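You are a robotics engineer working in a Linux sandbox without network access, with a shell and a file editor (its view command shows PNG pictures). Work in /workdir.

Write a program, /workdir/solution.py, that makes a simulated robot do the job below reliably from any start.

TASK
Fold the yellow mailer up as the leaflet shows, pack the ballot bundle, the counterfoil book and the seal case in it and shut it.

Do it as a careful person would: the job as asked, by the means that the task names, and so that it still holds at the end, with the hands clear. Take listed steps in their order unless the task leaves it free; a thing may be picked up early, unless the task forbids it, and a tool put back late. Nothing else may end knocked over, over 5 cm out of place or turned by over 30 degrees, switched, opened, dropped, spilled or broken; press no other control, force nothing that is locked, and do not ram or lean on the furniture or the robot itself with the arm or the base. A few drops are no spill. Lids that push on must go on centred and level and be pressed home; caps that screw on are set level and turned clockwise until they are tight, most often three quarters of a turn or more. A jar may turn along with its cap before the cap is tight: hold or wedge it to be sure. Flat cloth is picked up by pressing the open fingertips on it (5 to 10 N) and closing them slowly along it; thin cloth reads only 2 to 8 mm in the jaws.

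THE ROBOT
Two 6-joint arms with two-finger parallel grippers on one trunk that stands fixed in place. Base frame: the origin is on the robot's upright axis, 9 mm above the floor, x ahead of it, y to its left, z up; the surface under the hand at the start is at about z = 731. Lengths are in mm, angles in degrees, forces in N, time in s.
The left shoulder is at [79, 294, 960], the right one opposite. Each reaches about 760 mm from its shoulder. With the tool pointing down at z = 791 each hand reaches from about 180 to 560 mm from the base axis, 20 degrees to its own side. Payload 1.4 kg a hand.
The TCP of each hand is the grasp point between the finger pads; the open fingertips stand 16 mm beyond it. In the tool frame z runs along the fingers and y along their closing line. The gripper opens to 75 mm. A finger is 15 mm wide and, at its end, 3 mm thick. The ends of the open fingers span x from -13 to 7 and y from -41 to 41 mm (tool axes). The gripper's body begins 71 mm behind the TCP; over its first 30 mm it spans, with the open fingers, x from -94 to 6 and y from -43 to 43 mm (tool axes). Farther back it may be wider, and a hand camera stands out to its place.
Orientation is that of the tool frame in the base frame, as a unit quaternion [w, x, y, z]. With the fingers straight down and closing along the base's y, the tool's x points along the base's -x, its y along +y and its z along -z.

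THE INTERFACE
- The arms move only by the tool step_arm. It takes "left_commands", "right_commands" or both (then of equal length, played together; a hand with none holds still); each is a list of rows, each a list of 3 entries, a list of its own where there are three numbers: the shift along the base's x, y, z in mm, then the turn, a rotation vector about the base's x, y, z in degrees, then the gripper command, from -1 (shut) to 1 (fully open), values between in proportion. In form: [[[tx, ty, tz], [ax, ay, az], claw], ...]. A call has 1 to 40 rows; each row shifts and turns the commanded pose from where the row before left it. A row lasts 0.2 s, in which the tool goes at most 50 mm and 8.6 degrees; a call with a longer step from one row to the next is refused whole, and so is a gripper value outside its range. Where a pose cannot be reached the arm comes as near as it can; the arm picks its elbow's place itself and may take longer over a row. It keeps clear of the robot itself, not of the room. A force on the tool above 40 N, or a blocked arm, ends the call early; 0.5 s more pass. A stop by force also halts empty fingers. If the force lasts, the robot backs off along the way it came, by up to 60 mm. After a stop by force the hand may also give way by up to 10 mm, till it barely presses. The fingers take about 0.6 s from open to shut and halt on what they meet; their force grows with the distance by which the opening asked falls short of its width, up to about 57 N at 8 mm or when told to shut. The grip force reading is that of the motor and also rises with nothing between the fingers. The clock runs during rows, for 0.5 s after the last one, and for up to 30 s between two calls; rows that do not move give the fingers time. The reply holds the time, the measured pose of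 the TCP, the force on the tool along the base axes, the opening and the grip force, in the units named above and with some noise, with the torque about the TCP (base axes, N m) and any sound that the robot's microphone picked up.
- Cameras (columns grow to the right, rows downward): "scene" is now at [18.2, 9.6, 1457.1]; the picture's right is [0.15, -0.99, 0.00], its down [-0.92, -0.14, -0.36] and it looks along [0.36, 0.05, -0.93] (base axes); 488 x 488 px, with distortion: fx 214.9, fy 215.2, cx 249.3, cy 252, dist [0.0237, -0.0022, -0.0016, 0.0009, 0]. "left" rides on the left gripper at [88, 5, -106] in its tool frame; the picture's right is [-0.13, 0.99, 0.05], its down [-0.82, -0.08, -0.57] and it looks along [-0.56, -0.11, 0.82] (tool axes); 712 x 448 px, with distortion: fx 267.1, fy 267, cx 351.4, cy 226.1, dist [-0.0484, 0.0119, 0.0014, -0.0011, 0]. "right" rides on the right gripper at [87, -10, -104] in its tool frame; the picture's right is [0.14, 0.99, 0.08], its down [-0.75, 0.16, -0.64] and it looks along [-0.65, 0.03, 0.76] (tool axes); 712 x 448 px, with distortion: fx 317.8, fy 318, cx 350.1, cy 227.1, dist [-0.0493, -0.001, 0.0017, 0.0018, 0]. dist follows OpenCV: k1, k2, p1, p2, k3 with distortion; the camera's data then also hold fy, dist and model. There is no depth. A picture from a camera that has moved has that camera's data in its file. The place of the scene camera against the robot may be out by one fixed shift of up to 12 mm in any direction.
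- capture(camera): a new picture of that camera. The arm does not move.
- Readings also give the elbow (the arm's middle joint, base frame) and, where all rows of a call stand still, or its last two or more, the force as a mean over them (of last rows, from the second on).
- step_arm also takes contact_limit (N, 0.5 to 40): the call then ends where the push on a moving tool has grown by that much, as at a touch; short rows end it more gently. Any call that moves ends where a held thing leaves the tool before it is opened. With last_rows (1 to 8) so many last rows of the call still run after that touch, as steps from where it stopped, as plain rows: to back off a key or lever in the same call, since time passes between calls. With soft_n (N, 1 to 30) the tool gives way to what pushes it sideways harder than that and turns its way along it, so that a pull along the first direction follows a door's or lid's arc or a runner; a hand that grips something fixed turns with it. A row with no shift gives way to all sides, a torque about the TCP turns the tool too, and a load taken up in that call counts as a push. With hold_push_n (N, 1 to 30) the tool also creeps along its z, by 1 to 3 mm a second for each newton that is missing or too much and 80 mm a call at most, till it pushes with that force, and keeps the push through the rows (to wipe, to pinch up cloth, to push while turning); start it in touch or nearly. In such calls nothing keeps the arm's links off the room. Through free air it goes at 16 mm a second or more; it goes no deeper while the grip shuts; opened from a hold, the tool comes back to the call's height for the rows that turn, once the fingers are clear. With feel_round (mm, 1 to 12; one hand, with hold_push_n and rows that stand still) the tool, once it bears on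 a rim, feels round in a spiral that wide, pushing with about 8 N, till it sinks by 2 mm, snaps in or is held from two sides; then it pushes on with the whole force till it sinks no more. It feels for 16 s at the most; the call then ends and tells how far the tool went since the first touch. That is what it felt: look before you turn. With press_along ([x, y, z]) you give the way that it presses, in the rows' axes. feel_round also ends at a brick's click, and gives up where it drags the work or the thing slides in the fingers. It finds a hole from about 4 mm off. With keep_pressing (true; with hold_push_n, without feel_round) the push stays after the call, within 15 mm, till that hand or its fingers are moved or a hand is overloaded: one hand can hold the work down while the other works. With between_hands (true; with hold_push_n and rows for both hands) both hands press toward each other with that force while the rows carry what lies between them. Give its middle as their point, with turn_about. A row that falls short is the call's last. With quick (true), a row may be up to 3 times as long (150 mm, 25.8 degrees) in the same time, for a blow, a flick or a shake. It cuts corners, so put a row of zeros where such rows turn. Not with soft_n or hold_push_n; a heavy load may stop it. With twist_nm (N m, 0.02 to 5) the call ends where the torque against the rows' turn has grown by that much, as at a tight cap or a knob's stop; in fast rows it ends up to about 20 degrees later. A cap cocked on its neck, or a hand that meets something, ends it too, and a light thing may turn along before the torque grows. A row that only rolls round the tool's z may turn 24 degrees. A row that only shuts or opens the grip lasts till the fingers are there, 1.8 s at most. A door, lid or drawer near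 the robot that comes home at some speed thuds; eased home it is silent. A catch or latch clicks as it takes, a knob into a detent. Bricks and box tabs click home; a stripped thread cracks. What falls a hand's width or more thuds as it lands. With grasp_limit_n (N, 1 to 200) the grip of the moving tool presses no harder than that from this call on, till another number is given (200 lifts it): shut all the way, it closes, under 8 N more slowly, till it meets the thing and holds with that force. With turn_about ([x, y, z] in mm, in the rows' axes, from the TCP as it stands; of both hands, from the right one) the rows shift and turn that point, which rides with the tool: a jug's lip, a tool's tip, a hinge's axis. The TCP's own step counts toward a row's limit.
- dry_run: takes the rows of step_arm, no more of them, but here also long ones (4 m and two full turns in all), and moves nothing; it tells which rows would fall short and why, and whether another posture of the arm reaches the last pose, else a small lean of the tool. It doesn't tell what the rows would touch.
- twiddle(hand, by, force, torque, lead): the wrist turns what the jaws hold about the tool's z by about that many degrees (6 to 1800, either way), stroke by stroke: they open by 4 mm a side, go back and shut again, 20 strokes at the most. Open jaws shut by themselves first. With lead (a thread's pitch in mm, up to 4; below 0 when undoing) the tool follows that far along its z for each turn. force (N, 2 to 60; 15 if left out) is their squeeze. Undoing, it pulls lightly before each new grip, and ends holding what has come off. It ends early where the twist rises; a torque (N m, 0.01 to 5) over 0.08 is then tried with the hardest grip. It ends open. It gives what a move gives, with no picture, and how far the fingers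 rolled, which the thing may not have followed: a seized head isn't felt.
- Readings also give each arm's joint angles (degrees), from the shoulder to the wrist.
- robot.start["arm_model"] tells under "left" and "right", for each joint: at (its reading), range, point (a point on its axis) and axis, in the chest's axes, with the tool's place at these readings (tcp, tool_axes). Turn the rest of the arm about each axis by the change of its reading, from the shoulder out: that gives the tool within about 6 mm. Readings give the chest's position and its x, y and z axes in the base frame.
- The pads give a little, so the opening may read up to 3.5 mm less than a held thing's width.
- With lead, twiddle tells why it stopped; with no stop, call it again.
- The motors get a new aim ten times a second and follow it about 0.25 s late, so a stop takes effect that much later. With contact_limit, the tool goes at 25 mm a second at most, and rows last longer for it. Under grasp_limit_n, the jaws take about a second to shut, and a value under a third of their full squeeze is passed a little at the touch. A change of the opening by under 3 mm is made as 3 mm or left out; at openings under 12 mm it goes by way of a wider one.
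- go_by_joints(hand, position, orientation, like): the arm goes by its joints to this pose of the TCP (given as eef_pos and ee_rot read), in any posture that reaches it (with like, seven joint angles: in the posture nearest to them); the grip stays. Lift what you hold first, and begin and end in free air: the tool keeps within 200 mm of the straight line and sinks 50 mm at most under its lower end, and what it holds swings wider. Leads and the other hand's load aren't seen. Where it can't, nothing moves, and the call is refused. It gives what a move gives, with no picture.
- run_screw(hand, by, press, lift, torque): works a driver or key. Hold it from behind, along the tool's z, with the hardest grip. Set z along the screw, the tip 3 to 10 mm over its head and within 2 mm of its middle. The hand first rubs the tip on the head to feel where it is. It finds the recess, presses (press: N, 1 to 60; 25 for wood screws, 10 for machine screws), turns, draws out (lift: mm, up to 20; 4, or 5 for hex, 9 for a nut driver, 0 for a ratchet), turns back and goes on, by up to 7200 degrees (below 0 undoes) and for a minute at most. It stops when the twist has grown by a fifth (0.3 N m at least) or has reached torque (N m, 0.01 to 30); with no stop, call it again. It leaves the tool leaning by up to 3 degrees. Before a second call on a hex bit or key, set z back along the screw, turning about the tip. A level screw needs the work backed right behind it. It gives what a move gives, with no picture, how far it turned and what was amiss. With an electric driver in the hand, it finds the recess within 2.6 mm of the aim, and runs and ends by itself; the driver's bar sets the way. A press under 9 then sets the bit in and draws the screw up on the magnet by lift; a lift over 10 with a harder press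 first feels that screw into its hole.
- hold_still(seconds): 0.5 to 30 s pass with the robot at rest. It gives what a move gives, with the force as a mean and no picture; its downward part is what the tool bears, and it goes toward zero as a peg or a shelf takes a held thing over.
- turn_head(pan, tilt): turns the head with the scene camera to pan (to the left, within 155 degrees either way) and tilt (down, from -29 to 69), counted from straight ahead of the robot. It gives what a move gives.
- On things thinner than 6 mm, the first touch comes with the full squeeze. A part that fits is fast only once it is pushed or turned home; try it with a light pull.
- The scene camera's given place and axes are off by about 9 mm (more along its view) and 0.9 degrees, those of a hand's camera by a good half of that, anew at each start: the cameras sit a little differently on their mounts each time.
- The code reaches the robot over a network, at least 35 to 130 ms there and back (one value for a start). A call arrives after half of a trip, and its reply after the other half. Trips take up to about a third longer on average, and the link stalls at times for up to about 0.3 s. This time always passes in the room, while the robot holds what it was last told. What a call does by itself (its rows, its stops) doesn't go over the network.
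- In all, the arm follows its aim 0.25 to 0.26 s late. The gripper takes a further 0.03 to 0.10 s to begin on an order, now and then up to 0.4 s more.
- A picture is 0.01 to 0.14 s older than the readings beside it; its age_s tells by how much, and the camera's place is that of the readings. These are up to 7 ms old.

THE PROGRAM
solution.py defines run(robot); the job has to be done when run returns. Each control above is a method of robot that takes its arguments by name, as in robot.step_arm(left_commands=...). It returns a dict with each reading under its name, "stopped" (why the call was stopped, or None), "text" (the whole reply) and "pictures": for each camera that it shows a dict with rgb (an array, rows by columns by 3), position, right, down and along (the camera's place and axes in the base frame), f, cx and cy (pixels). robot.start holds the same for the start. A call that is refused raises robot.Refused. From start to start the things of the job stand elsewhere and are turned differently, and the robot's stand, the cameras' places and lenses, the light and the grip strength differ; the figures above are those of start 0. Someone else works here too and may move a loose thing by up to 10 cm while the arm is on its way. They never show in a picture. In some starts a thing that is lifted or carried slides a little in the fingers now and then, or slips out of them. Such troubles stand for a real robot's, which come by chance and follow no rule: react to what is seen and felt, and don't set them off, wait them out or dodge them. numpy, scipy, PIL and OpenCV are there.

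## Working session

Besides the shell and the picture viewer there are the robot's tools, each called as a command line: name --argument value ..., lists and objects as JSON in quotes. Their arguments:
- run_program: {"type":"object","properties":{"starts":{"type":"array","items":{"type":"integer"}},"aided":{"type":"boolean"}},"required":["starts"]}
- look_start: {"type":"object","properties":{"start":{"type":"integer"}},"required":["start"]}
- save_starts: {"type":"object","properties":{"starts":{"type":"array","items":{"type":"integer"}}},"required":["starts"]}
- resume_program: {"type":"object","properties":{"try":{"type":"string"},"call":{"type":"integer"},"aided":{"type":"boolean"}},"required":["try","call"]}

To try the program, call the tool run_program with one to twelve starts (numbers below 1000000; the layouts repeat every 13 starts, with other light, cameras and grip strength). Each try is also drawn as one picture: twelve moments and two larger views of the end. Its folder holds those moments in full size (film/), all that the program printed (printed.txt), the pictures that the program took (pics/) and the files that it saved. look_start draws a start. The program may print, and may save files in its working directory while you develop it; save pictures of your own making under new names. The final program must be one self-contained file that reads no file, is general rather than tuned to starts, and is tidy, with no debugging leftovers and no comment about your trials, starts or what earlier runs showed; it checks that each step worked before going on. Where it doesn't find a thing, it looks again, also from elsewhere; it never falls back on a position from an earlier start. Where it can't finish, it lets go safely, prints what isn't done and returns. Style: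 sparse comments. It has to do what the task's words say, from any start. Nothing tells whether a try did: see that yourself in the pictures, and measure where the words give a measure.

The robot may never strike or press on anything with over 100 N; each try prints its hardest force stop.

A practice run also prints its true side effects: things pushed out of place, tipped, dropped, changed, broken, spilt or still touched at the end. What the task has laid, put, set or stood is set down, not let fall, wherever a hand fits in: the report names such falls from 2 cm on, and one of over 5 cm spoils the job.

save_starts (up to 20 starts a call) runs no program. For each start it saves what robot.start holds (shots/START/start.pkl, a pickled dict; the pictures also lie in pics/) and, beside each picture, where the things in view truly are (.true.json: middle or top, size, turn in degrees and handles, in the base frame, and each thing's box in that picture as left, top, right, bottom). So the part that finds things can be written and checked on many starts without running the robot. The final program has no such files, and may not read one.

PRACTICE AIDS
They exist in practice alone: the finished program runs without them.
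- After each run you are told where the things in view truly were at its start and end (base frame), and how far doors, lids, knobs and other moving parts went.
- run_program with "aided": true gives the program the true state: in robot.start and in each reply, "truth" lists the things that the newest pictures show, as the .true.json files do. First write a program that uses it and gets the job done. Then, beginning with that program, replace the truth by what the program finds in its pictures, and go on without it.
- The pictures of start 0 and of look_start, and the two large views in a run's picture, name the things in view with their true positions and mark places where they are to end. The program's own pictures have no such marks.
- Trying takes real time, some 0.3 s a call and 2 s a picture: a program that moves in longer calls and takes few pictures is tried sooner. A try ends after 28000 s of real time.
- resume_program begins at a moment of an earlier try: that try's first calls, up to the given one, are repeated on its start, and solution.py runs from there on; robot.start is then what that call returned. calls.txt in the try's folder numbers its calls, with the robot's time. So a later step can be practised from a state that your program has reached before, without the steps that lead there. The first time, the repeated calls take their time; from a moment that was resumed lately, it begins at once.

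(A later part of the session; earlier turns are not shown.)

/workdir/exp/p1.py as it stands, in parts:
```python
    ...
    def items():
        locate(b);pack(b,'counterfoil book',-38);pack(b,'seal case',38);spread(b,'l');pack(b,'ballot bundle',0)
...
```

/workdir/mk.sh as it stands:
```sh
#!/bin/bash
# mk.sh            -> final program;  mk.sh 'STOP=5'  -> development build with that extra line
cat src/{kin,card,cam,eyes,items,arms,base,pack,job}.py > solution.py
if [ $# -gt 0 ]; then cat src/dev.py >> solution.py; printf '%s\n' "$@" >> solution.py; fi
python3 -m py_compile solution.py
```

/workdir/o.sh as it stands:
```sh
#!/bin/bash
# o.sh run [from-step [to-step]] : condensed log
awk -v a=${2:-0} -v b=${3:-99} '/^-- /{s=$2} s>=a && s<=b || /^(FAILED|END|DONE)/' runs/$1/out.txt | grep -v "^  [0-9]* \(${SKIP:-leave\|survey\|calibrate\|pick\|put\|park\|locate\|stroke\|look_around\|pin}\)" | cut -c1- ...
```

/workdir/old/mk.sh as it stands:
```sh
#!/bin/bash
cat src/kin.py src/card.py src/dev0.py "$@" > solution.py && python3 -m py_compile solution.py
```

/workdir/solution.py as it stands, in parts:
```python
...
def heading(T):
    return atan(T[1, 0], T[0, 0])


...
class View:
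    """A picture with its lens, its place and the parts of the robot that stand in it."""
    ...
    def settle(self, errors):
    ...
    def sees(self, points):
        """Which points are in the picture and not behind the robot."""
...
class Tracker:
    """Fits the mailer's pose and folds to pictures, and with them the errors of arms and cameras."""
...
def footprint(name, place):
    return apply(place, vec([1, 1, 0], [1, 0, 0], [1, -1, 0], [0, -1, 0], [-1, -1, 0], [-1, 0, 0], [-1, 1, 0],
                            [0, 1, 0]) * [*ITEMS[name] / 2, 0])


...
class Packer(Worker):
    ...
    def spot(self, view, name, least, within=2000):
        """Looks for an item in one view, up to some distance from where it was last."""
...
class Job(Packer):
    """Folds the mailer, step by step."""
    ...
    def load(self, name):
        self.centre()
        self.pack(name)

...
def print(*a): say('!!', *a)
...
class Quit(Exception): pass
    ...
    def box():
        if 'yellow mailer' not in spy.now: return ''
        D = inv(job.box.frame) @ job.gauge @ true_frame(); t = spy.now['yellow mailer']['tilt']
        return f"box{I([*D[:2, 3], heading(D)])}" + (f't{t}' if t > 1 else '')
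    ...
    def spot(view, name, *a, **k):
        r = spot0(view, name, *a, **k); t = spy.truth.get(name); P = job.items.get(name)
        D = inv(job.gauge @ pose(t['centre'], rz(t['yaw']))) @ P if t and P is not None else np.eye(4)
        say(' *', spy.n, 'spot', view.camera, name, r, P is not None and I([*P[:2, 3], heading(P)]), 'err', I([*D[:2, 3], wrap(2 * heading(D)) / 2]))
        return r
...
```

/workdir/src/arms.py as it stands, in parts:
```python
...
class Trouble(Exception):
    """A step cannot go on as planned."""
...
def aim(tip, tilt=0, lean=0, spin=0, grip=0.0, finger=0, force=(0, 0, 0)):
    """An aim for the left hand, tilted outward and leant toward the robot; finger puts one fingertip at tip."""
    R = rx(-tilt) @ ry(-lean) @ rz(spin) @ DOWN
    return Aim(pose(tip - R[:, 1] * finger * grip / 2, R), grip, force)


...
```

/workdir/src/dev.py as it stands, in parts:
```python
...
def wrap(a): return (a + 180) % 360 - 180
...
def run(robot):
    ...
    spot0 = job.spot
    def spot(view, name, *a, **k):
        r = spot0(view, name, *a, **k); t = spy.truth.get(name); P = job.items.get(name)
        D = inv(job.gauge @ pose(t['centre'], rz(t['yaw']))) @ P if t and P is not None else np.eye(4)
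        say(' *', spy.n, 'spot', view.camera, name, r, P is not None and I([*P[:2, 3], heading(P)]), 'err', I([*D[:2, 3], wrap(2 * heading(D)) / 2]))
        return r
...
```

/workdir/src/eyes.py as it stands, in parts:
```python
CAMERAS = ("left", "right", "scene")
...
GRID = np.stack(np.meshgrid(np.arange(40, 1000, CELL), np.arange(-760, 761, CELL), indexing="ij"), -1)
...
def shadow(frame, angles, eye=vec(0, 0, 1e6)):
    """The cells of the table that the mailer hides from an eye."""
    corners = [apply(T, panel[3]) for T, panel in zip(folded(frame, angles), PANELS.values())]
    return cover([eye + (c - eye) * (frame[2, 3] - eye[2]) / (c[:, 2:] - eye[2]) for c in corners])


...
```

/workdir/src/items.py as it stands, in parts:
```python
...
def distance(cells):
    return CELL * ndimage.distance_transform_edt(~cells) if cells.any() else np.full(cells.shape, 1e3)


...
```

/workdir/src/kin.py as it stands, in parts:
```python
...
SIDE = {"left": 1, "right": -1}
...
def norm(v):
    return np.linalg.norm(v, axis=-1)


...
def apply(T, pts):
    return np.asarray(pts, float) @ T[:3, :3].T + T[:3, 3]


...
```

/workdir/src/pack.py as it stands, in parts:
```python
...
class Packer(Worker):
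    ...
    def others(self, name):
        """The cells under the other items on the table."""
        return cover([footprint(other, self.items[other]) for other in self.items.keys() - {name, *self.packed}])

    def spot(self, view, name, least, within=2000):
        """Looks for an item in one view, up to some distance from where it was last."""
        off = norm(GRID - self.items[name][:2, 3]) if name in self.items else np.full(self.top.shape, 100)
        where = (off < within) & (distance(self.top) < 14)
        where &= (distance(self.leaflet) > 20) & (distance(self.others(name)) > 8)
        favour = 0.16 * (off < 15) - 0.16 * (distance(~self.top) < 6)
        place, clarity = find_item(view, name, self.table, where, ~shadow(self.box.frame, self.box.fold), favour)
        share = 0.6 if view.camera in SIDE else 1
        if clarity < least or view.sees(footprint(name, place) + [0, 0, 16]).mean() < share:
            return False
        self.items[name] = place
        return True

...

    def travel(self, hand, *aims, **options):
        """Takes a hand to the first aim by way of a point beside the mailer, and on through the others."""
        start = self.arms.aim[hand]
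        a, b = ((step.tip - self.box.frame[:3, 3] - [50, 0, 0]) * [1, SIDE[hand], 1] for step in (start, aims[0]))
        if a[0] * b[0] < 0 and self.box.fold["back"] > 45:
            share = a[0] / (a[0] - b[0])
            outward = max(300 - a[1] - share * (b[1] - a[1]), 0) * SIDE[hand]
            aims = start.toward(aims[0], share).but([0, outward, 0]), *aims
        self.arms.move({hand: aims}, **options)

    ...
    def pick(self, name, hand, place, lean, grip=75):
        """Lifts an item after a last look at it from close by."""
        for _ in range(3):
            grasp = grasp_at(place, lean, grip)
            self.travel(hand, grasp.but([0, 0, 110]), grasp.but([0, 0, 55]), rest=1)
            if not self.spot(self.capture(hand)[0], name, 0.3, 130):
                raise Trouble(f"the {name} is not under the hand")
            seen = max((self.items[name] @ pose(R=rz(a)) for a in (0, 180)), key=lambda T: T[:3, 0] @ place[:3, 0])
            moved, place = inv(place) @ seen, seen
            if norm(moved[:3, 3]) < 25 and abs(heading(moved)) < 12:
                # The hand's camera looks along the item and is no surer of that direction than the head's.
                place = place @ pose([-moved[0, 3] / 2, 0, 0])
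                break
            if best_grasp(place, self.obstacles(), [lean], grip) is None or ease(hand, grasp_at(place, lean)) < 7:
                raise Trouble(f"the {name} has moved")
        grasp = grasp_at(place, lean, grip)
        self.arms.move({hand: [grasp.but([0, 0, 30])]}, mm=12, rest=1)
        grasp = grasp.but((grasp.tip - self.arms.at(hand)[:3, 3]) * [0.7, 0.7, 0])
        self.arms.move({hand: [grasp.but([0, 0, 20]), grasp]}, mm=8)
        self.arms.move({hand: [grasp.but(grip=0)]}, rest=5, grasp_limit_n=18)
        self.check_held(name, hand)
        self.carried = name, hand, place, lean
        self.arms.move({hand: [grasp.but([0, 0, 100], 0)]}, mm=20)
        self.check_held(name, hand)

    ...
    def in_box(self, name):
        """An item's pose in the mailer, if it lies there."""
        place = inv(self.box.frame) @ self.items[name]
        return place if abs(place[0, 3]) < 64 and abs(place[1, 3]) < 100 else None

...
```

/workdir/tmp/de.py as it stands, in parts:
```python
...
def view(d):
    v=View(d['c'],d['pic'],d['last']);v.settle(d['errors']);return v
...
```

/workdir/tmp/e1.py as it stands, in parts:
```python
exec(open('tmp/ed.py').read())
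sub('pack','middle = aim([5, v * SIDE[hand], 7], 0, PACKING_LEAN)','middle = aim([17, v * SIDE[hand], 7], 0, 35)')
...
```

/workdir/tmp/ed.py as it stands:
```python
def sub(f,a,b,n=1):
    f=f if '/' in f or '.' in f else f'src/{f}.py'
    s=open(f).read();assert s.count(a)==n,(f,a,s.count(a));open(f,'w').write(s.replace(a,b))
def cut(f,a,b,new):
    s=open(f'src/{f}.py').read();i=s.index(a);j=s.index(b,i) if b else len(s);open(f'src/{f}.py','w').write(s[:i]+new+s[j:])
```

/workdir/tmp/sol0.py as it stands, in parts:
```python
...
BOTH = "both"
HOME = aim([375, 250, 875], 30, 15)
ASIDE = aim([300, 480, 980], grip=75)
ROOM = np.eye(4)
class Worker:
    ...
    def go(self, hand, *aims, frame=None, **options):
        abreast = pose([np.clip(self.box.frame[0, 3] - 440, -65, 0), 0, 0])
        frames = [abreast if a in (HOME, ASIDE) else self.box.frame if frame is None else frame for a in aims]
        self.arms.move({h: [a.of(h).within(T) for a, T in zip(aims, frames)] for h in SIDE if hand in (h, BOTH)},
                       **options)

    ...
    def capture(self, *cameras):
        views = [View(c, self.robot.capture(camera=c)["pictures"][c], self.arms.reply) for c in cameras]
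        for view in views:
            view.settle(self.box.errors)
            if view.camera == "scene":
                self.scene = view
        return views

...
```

```bash
cd /workdir && ./mk.sh && cat > tmp/lo.py <<'E'
import sys,pickle,copy
exec(open('solution.py').read())
np.set_printoptions(precision=2,suppress=True)
def jobat(run,step):
    M=[m for m in pickle.load(open(f'runs/{run}/marks.pkl','rb')) if m['next']==step][0]
    job=Job.__new__(Job);job.box=Tracker(740);vars(job).update(copy.deepcopy(M['job']));vars(job.box).update(M['box']);return job
def viewat(L,n,job):
    e=[e for e in L if e['n']==n][0];c=e['kw']['camera'];v=View(c,e['reply']['pictures'][c],e['last']);v.settle(job.box.errors);return v
E
python3 - <<'E'
exec(open('tmp/lo.py').read())
L=pickle.load(open('runs/105_start202/log.pkl','rb'))
f0=find_item
def find_item(*a):
    p,c=f0(*a);print('  found',p[:2,3],round(heading(p)),round(c,2));global P;P=p;return p,c
name='counterfoil book'
for n in (321,323,324,325,327):
    if n!=325 and n!=327: job=jobat('105_start202',14)
    v=viewat(L,n if n!=325 else 323,job);print(n,v.camera,job.spot(v,name,0.32,160 if n>324 else 2000),v.sees(footprint(name,P)+[0,0,16]))
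E
```

```text
Traceback (most recent call last):
  File "<stdin>", line 9, in <module>
  File "<string>", line 8, in viewat
KeyError: 'camera'
```

```bash
cd /workdir && python3 - <<'E'
exec(open('tmp/lo.py').read())
L=pickle.load(open('runs/105_start202/log.pkl','rb'))
print([(e['n'],e['kw']['camera']) for e in L if e['call']=='capture' and 315<e['n']<330])
f0=find_item
def find_item(*a):
    p,c=f0(*a);print('  found',p[:2,3],round(heading(p)),round(c,2));global P;P=p;return p,c
name='counterfoil book'
job=jobat('105_start202',14)
for n,w in ((320,160),(323,2000),(324,2000),(323,160),(327,130)):
    v=viewat(L,n,job);print(n,v.camera,job.spot(v,name,0.32,w),v.sees(footprint(name,P)+[0,0,16]))
E
```

```text
[(318, 'left'), (319, 'right'), (320, 'scene'), (323, 'scene'), (324, 'right'), (327, 'right')]
  found [293.2  483.32] 138 0.92
320 scene False [False False False  True  True False False  True]
  found [292. 484.] 135 0.87
323 scene False [False  True  True  True  True  True  True  True]
  found [413.84   4.14] 177 0.46
324 right True [ True False False  True  True  True  True  True]
  found [422. -22.] 0 0.43
323 scene True [ True  True  True  True  True  True  True  True]
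  found [443. -38.] 90 0.36
327 right True [ True  True  True  True  True  True  True  True]
```

```bash
cd /workdir && python3 - <<'E'
import glob,re,numpy as np
for cam in ('scene','(?:left|right)'):
    R=[]
    for f in sorted(glob.glob('runs/09[5-9]*/out.txt')+glob.glob('runs/10*/out.txt')):
        if '202' in f or '095_start96' in f: continue
        for m in re.finditer(rf'\* (\d+) spot {cam} (\w+ \w+) True \[(.*?)\] err \[(-?\d+) (-?\d+) (-?\d+)',open(f).read()):
            e=[int(x) for x in m.groups()[3:]];R.append(e)
            if abs(e[2])>9 or np.hypot(*e[:2])>16: print(f[5:-8],cam,m[1],m[2],m[3],e)
    print(cam,len(R),np.percentile(np.abs(R),[50,90,99],axis=0).round(1).tolist())
E
```

```text
scene 337 [[2.0, 1.0, 1.0], [6.0, 7.0, 2.0], [9.6, 13.0, 4.0]]
(?:left|right) 126 [[3.0, 2.0, 1.0], [9.0, 4.0, 2.0], [13.0, 7.0, 2.0]]
```

```bash
cd /workdir && python3 - <<'E'
exec(open('tmp/ed.py').read())
cut('pack','    def spot(self','    def travel','''    def sighting(self, view, name, within):
        """The best match for an item in one view, up to some distance from where it was last, and its clarity."""
        off = norm(GRID - self.items[name][:2, 3]) if name in self.items else np.full(self.top.shape, 100)
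        bare = ~shadow(self.box.frame, self.box.fold)
        where = (off < within) & (distance(self.top) < 14)
        where &= (distance(self.leaflet) > 20) & (distance(self.others(name)) > 8)
        if view.camera in SIDE and self.box.fast and self.in_box(name) is None:
            where &= bare
        favour = 0.16 * (off < 15) - 0.16 * (distance(~self.top) < 6)
        for v in self.packed.values():
            favour -= 0.3 * (norm(GRID - apply(self.box.frame, [3, v, 0])[:2]) < 25)
        place, clarity = find_item(view, name, self.table, where, bare, favour)
        hidden = 1 if place is None else 1 - view.sees(footprint(name, place) + [0, 0, 16]).mean()
        return place, 0 if hidden > 0.4 else clarity - 1.5 * hidden * (view.camera == "scene")

    def spot(self, views, name, least, within=2000):
        place, clarity = max((self.sighting(view, name, within) for view in views), key=lambda found: found[1])
        if clarity > least:
            self.items[name] = place
        return clarity > least

    def locate(self, name):
        if self.spot([self.scene], name, 0.42, 160):
            return
        for outlook, least in ((ASIDE, 0.32), (aim([380, 330, 960], 0, 15), 0.32),
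                               (aim([330, 170, 960], 0, 10, 60), 0.32), (ASIDE, 0.22)):
            self.go(BOTH, outlook, frame=ROOM, rest=1)
            if self.spot(self.capture(*CAMERAS), name, least):
                return self.go(BOTH, HOME)
        raise Trouble(f"the {name} is not to be seen")

''')
sub('pack','self.spot(self.capture(hand)[0], name, 0.3, 130)','self.spot(self.capture(hand), name, 0.3, 130)')
sub('dev','''    def spot(view, name, *a, **k):
        r = spot0(view, name, *a, **k);''','''    sight0 = job.sighting; cl = []
    def sighting(view, *a):
        r = sight0(view, *a); cl.append((round(float(r[1]), 2), view.camera)); return r
    job.sighting = sighting
    def spot(views, name, *a, **k):
        cl.clear(); r = spot0(views, name, *a, **k);''')
sub('dev',"'spot', view.camera, name,","'spot', max(cl)[1], name,")
sub('dev',"wrap(2 * heading(D)) / 2]))","wrap(2 * heading(D)) / 2]), cl)")
E
./mk.sh; python3 - <<'E'
exec(open('tmp/lo.py').read())
L=pickle.load(open('runs/105_start202/log.pkl','rb'))
name='counterfoil book'
job=jobat('105_start202',14)
for n,w in ((320,160),(323,2000),(324,2000),(327,2000)):
    v=viewat(L,n,job);p,c=job.sighting(v,name,w);print(n,v.camera,p if p is None else p[:2,3],c)
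E
cat tmp/cl.py | head -40
```

```text
320 scene [293.2  483.32] 0
323 scene [292. 484.] 0.6824642753601075
324 right [ 643.35 -505.59] 0.175261989235878
327 right [ 466. -177.] 0.22205451130867004
import sys,pickle,os,time
exec(''.join(open(f'src/{n}.py').read() for n in 'kin card cam eyes items'.split()))
if not os.path.exists('tmp/cl.pkl') or os.path.getmtime('tmp/cl.pkl')<os.path.getmtime('tmp/ds.pkl'):
    C=[]
    for d in pickle.load(open('tmp/ds.pkl','rb')):
        v=View(d['c'],d['pic'],d['last']);v.settle(d['errors']);hand=d['c']!='scene'
        if v.sees(apply(d['true'],vec([1,1,0],[1,-1,0],[-1,1,0],[-1,-1,0],[0,1,0],[0,-1,0],[1,0,0],[-1,0,0])*[*ITEMS[d['name']]/2,0])+[0,0,8]).mean()<(0.6 if hand else 1): continue
        colour,seen=from_above(v,d['frame'][2,3]-1.5+12);B=inv(d['frame'])@d['true']
        w=(distance(d['top'])<10)&(distance(d['leaf'])>20)&(norm(GRID-d['true'][:2,3])<(130 if hand else 300))
        C.append(dict(id=(d['run'][5:],d['n'],d['c'],d['name'],'in'*bool(abs(B[0,3])<64 and abs(B[1,3])<100)),colour=colour.astype(np.float16),seen=seen,where=w,bare=~shadow(d['frame'],d['fold']),true=d['true'],name=d['name'],hand=hand,top=d['top']))
    pickle.dump(C,open('tmp/cl.pkl','wb'))
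C=pickle.load(open('tmp/cl.pkl','rb'))
STALE=[('095_start96',42),('093_start80',19),('091_start73',76),('091_start73',61),('091_start73',46),('082_start3',18)]
def score0(c,mix=lambda b:(np.max(b,0)+np.mean(b,0))/2,own=False,floor=0,close=0,rough=0,ontop=0):
    name,colour,where,bare=c['name'],c['colour'].astype(np.float32),c['where']&c['seen'],c['bare']
    ground = np.median(colour[where & bare], 0)
    window = ndimage.find_objects((distance(where) < 70).astype(int))[0]
    colour, where = colour[window], where[window]
    raw=colour
    if close: colour=cv2.morphologyEx(colour,cv2.MORPH_CLOSE,np.ones((3,3)))
    red, green, blue = np.moveaxis(colour - ground, -1, 0)
    odd = {"ballot bundle": np.maximum(3 * (red - 1.5 * green + 0.5 * blue), blue), "counterfoil book": blue,
           "seal case": np.maximum(2.5 * (red - green), blue - 0.2)}[name]
    if rough: odd=np.maximum(odd,floor)+rough*np.maximum(abs(raw[...,1]-cv2.medianBlur(np.ascontiguousarray(raw[...,1]),5))-0.08,0)
    odd = np.tanh(np.maximum(odd, floor))
    colour=raw
    if ontop: odd*=distance(c['top'])[window]<ontop
    def fit(colour):
        red, green, blue = np.moveaxis(colour, -1, 0)
        pink, reddish = red - 1.5 * green + 0.5 * blue - 0.14, red - green - 0.46
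        return np.clip(0.6+{"ballot bundle": np.minimum(pink, -reddish), "counterfoil book": -pink, "seal case": reddish}[name]/0.1,0,1)
    alike=odd*(own+(1-own)*fit(cv2.GaussianBlur(colour,(0,0),1))) if own is not False else odd
    scores = []
    for turn in range(0, 180, 15):
        u, v = np.moveaxis((GRID[:35, :35] - GRID[17, 17]) @ rz(turn)[:2, :2], -1, 0)
        ends, sides = abs(u) - ITEMS[name][0] / 2, abs(v) - ITEMS[name][1] / 2
        out = np.maximum(ends, sides)
        masks = [(abs(out - 11) < 5) & (edge > 0) & (s * along > 0) for edge, along in ((ends, u), (sides, v)) for s in (1, -1)]
        beside = [cv2.filter2D(alike, -1, mask / mask.sum()) for mask in masks]
        inside=cv2.filter2D(odd,-1,(out<-4)/(out<-4).sum())
```

```bash
cd /workdir && SKIP=zzz W=150 ./o.sh 105_start207 2 2 | grep -v "let_go\|survey" | head -44; grep -l "slide the mailer: a pose" runs/*/out.txt | head
```

```text
-- 2 lay the mailer straight
  53 stroke l[-115 2 40]e[2 1 0]F[0 0 0]g0 r[125 2 40]e[-1 2 1]F[0 0 0]g0 box[0 0 0] 
  55 stroke l[-115 2 1]e[-1 -5 0]F[-2 0 12]g0 r[125 2 1]e[2 6 0]F[1 0 10]g0 box[0 0 0] 
  56 stroke l[-198 -71 1]e[-5 3 -1]F[1 4 6]g0 r[42 75 1]e[3 -6 3]F[2 -5 7]g0 box[-55 -43 1] 
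  57 stroke l[-194 -79 1]e[-7 9 -1]F[0 3 6]g0 r[41 87 1]e[-1 -10 3]F[2 -5 5]g0 box[-55 -45 1] 
  58 stroke l[-198 -71 70]e[0 3 1]F[2 1 -1]g0 r[42 75 70]e[0 -1 -1]F[0 0 -1]g0 box[-54 -45 1] 
 * 62 see 0.98 [437 111 -88] box[0 0 -1]
  63 stroke l[-115 5 40]e[0 -1 -3]F[-1 -1 2]g0 r[125 5 40]e[0 1 -1]F[0 0 1]g0 box[0 0 -1] 
  65 stroke l[-115 5 1]e[-2 -4 1]F[-1 -1 9]g0 r[125 5 1]e[2 5 1]F[2 1 10]g0 box[0 0 -1] 
  66 stroke l[-145 -23 1]e[-3 3 1]F[2 1 6]g0 r[95 34 1]e[4 -4 3]F[2 -4 8]g0 box[-19 -14 0] 
  67 stroke l[-144 -30 1]e[-6 5 2]F[0 4 5]g0 r[93 42 1]e[3 -8 4]F[2 -5 7]g0 box[-21 -18 0] 
  68 stroke l[-145 -23 70]e[-1 3 2]F[-1 0 -2]g0 r[95 34 70]e[1 -3 -1]F[0 -2 -1]g0 box[-22 -18 0] 
 * 72 see 0.98 [418 132 -87] box[0 1 0]
  73 stroke l[-109 37 40]e[1 2 1]F[-1 1 1]g0 r[119 37 40]e[-2 2 -1]F[0 -1 1]g0 box[0 1 0] 
  75 stroke l[-109 37 1]e[-2 -3 1]F[-2 2 11]g0 r[119 37 1]e[1 5 2]F[2 2 10]g0 box[0 1 0] 
  76 stroke l[-114 -62 1]e[-3 8 2]F[-1 5 6]g0 r[121 14 1]e[-2 17 1]F[0 6 9]g0 box[-3 -4 4] 
  77 stroke l[-113 -73 1]e[-3 10 2]F[0 5 6]g0 r[124 2 1]e[-4 22 1]F[0 7 9]g0 box[-4 -3 6] 
  78 stroke l[-114 -62 70]e[-2 3 1]F[1 -1 -2]g0 r[121 14 70]e[-4 0 0]F[-1 -1 -2]g0 box[-4 -3 6] 
 * 82 see 0.20 [382 127 -58] box[10 32 -23]
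 * 82 see 0.98 [414 136 -81] box[1 0 0]
  83 stroke l[-99 60 40]e[0 2 -2]F[-1 1 1]g0 r[109 60 40]e[-1 0 -1]F[1 0 2]g0 box[1 0 0] 
  85 stroke l[-99 60 1]e[-1 -3 1]F[-2 -1 10]g0 r[109 60 1]e[2 5 2]F[3 1 12]g0 box[1 0 0] 
  86 stroke l[-105 -73 1]e[0 10 3]F[0 6 5]g0 r[131 26 1]e[-5 15 2]F[-1 5 7]g0 box[3 -6 10] 
  >> 87 ["left hand out of reach, approached as far as the arm can: row 2 (row 2: the arm would meet the robot's body; short by 3.0 mm and 0.0 degrees
  87 stroke l[-105 -73 3]e[0 0 0]F[0 5 6]g0 r[138 16 1]e[-7 17 1]F[-2 5 9]g0 box[3 -6 11] 
!! slide the mailer: a pose is out of reach
 * 97 see 0.98 [406 133 -69] box[0 0 -1]
  98 stroke l[-89 74 40]e[0 3 0]F[-1 -1 1]g1 r[99 74 40]e[0 3 -1]F[1 0 1]g0 box[0 0 -1] 
  100 stroke l[-89 74 1]e[-3 1 1]F[-1 0 8]g1 r[99 74 1]e[2 6 2]F[1 1 11]g0 box[0 0 -1] 
  101 stroke l[-114 -41 1]e[-1 8 3]F[1 4 5]g0 r[126 53 1]e[-5 11 1]F[-3 5 8]g0 box[2 -9 9] 
  102 stroke l[-116 -48 1]e[0 9 2]F[1 4 4]g0 r[133 48 1]e[-9 13 1]F[-3 4 8]g0 box[3 -10 10] 
  103 stroke l[-114 -41 70]e[0 8 3]F[0 -1 -1]g1 r[126 53 70]e[-2 0 -1]F[0 0 -1]g0 box[3 -10 10] 
 * 107 see 0.18 [364 109 -35] box[18 34 -24]
 * 107 see 0.98 [399 126 -59] box[0 0 0]
  108 stroke l[-78 87 40]e[2 0 -2]F[0 0 2]g1 r[88 87 40]e[-1 2 -2]F[0 1 0]g0 box[0 0 0] 
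  110 stroke l[-78 87 1]e[-3 -2 1]F[-1 1 10]g1 r[88 87 1]e[0 5 2]F[1 1 10]g0 box[0 0 0] 
  111 stroke l[-117 -9 1]e[2 8 3]F[1 5 4]g1 r[113 75 1]e[-5 6 1]F[-4 4 8]g0 box[0 -12 10] 
  112 stroke l[-122 -19 1]e[2 8 2]F[2 3 6]g0 r[119 74 1]e[-8 6 1]F[-3 2 6]g0 box[-1 -13 11] 
  113 stroke l[-117 -9 70]e[1 5 2]F[-1 0 -2]g1 r[113 75 70]e[-2 0 1]F[0 1 -2]g0 box[-1 -13 11] 
 * 117 see 0.17 [357 110 -29] box[22 24 -19]
 * 117 see 0.98 [387 120 -48] box[0 0 0]
  118 stroke l[-65 98 40]e[0 -1 0]F[0 1 0]g1 r[75 98 40]e[1 1 -2]F[-1 0 1]g0 box[0 0 0] 
  120 stroke l[-65 98 1]e[-4 -1 1]F[-1 1 10]g1 r[75 98 1]e[1 5 2]F[1 3 12]g0 box[0 0 0] 
  121 stroke l[-109 26 1]e[3 8 2]F[1 3 5]g1 r[99 93 1]e[-5 4 1]F[-4 2 9]g0 box[-4 -12 9] 
runs/105_start207/out.txt
```

```bash
cd /workdir && ./mk.sh && wc -l solution.py && awk 'length>120' solution.py | head && python -m pyflakes solution.py; grep -n "tries" src/*.py | head -40
```

```text
1648 solution.py
src/base.py:82:    def attempt(self, what, act, done, *creases, tries=4):
src/base.py:84:        for _ in range(tries):
src/dev.py:99:            if what.startswith(('fold', 'latch', 'pack', 'shut')): k['tries'] = ONCE
src/job.py:132:                     tries=20)
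src/job.py:152:                             tries=7)
src/job.py:497:    def bend(self, act, least, *creases, also=(), tries=4):
src/job.py:499:                     lambda: all(self.box.fold[crease] > least for crease in creases), *creases, *also, tries=tries)
src/job.py:506:        yield "lift a wing", lambda: self.bend(self.lift_wing, 8, "left wing", tries=10)
src/job.py:520:                f"pack the {n}", lambda: self.load(n), lambda: self.is_packed(n), tries=8)
python3.13: No module named pyflakes
```

```bash
cd /workdir && cat src/base.py
```

```text
BOTH = "both"
HOME = aim([375, 250, 875], 30, 15)
ASIDE = aim([300, 480, 980], grip=75)
ROOM = np.eye(4)


class Worker:
    """Moves and looks in the mailer's frame. Aims are given for the left hand and mirrored for the right."""

    def __init__(self, robot):
        self.robot, self.box, self.scene, self.quality = robot, Tracker(table=740), None, 0
        self.arms = Arms(robot, self.box)

    def go(self, hand, *aims, frame=None, **options):
        abreast = pose([np.clip(self.box.frame[0, 3] - 440, -65, 0), 0, 0])
        frames = [abreast if a in (HOME, ASIDE) else self.box.frame if frame is None else frame for a in aims]
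        self.arms.move({h: [a.of(h).within(T) for a, T in zip(aims, frames)] for h in SIDE if hand in (h, BOTH)},
                       **options)

    def braced(self, hand, *aims, share=1.0, **options):
        """Moves one hand while the other, which holds the mailer, pushes against it."""
        path, hold = [a.of(hand).within(self.box.frame) for a in aims], self.arms.aim[OTHER[hand]]
        against = [hold.but(force=[*-share * a.force[:2], hold.force[2]]) for a in path]
        self.arms.move({hand: path, OTHER[hand]: against}, **options)

    def here(self, hand):
        return self.arms.aim[hand].within(inv(self.box.frame)).of(hand)

    def miss(self, hand):
        """How far the fingertips are from their aim."""
        return (self.arms.at(hand)[:3, 3] - self.arms.aim[hand].tip) @ self.box.frame[:3, :3] * [1, SIDE[hand], 1]

    def leave(self, hand, *shifts, grip=None):
        start = self.here(hand)
        self.go(hand, start.but(), start.but(grip=grip), *[start.but(shift, grip) for shift in shifts], HOME, mm=25)

    def capture(self, *cameras):
        views = [View(c, self.robot.capture(camera=c)["pictures"][c], self.arms.reply) for c in cameras]
        for view in views:
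            view.settle(self.box.errors)
            if view.camera == "scene":
                self.scene = view
        return views

    def glance(self, *cameras, creases=()):
        if self.box.follow(self.capture(*cameras), creases) < 0.6:
            raise Trouble("the mailer has moved")

    def find(self, views, creases=()):
        """Finds the mailer near where it was or anywhere else, and tells whether it is there."""
        before = self.box.frame, dict(self.box.fold)
        self.quality = self.box.follow(views, creases)
        if self.quality < 0.8:
            nearby = self.quality, self.box.frame, self.box.fold
            self.box.frame, self.box.fold = before
            self.box.search(self.scene)
            afar = self.box.follow(views, creases), self.box.frame, self.box.fold
            self.quality, self.box.frame, self.box.fold = max(nearby, afar, key=lambda fit: fit[0])
        return self.quality > 0.6

    def survey(self, *creases):
        """Finds the mailer's pose and the angles of these creases, from farther off if need be."""
        for outlook in (HOME, ASIDE, HOME):
            self.go(BOTH, outlook, rest=1)
            self.arms.take_stock(*[hand for hand in SIDE if norm(self.miss(hand)) > 15])
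            if self.find(self.capture(*CAMERAS), creases) and outlook is HOME:
                return
        raise Trouble("the mailer is not to be seen")

    def let_go(self):
        """Takes the push off, opens the fingers and draws both hands back and up."""
        for shift in (0, 50, None):
            for hand in SIDE:
                now = Aim(self.arms.at(hand), np.clip(self.arms.opening(hand) + 15 * (shift == 0), 0, 75))
                rise = max(self.box.frame[2, 3] + 130 - now.tip[2], 0)
                way = vec(0, 30 * SIDE[hand], rise) if shift is None else -shift * now.T[:3, 2]
                with suppress(Trouble, self.robot.Refused):
                    self.arms.move({hand: [now.but(way)]}, mm=15, rest=1)

    def attempt(self, what, act, done, *creases, tries=4):
        """Repeats an action until its result is seen."""
        for _ in range(tries):
            if done():
                return
            try:
                act()
            except (Trouble, self.robot.Refused) as trouble:
                print(f"{what}: {trouble}")
                self.let_go()
            self.survey(*creases)
        if not done():
            raise Trouble(f"could not {what}")
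```

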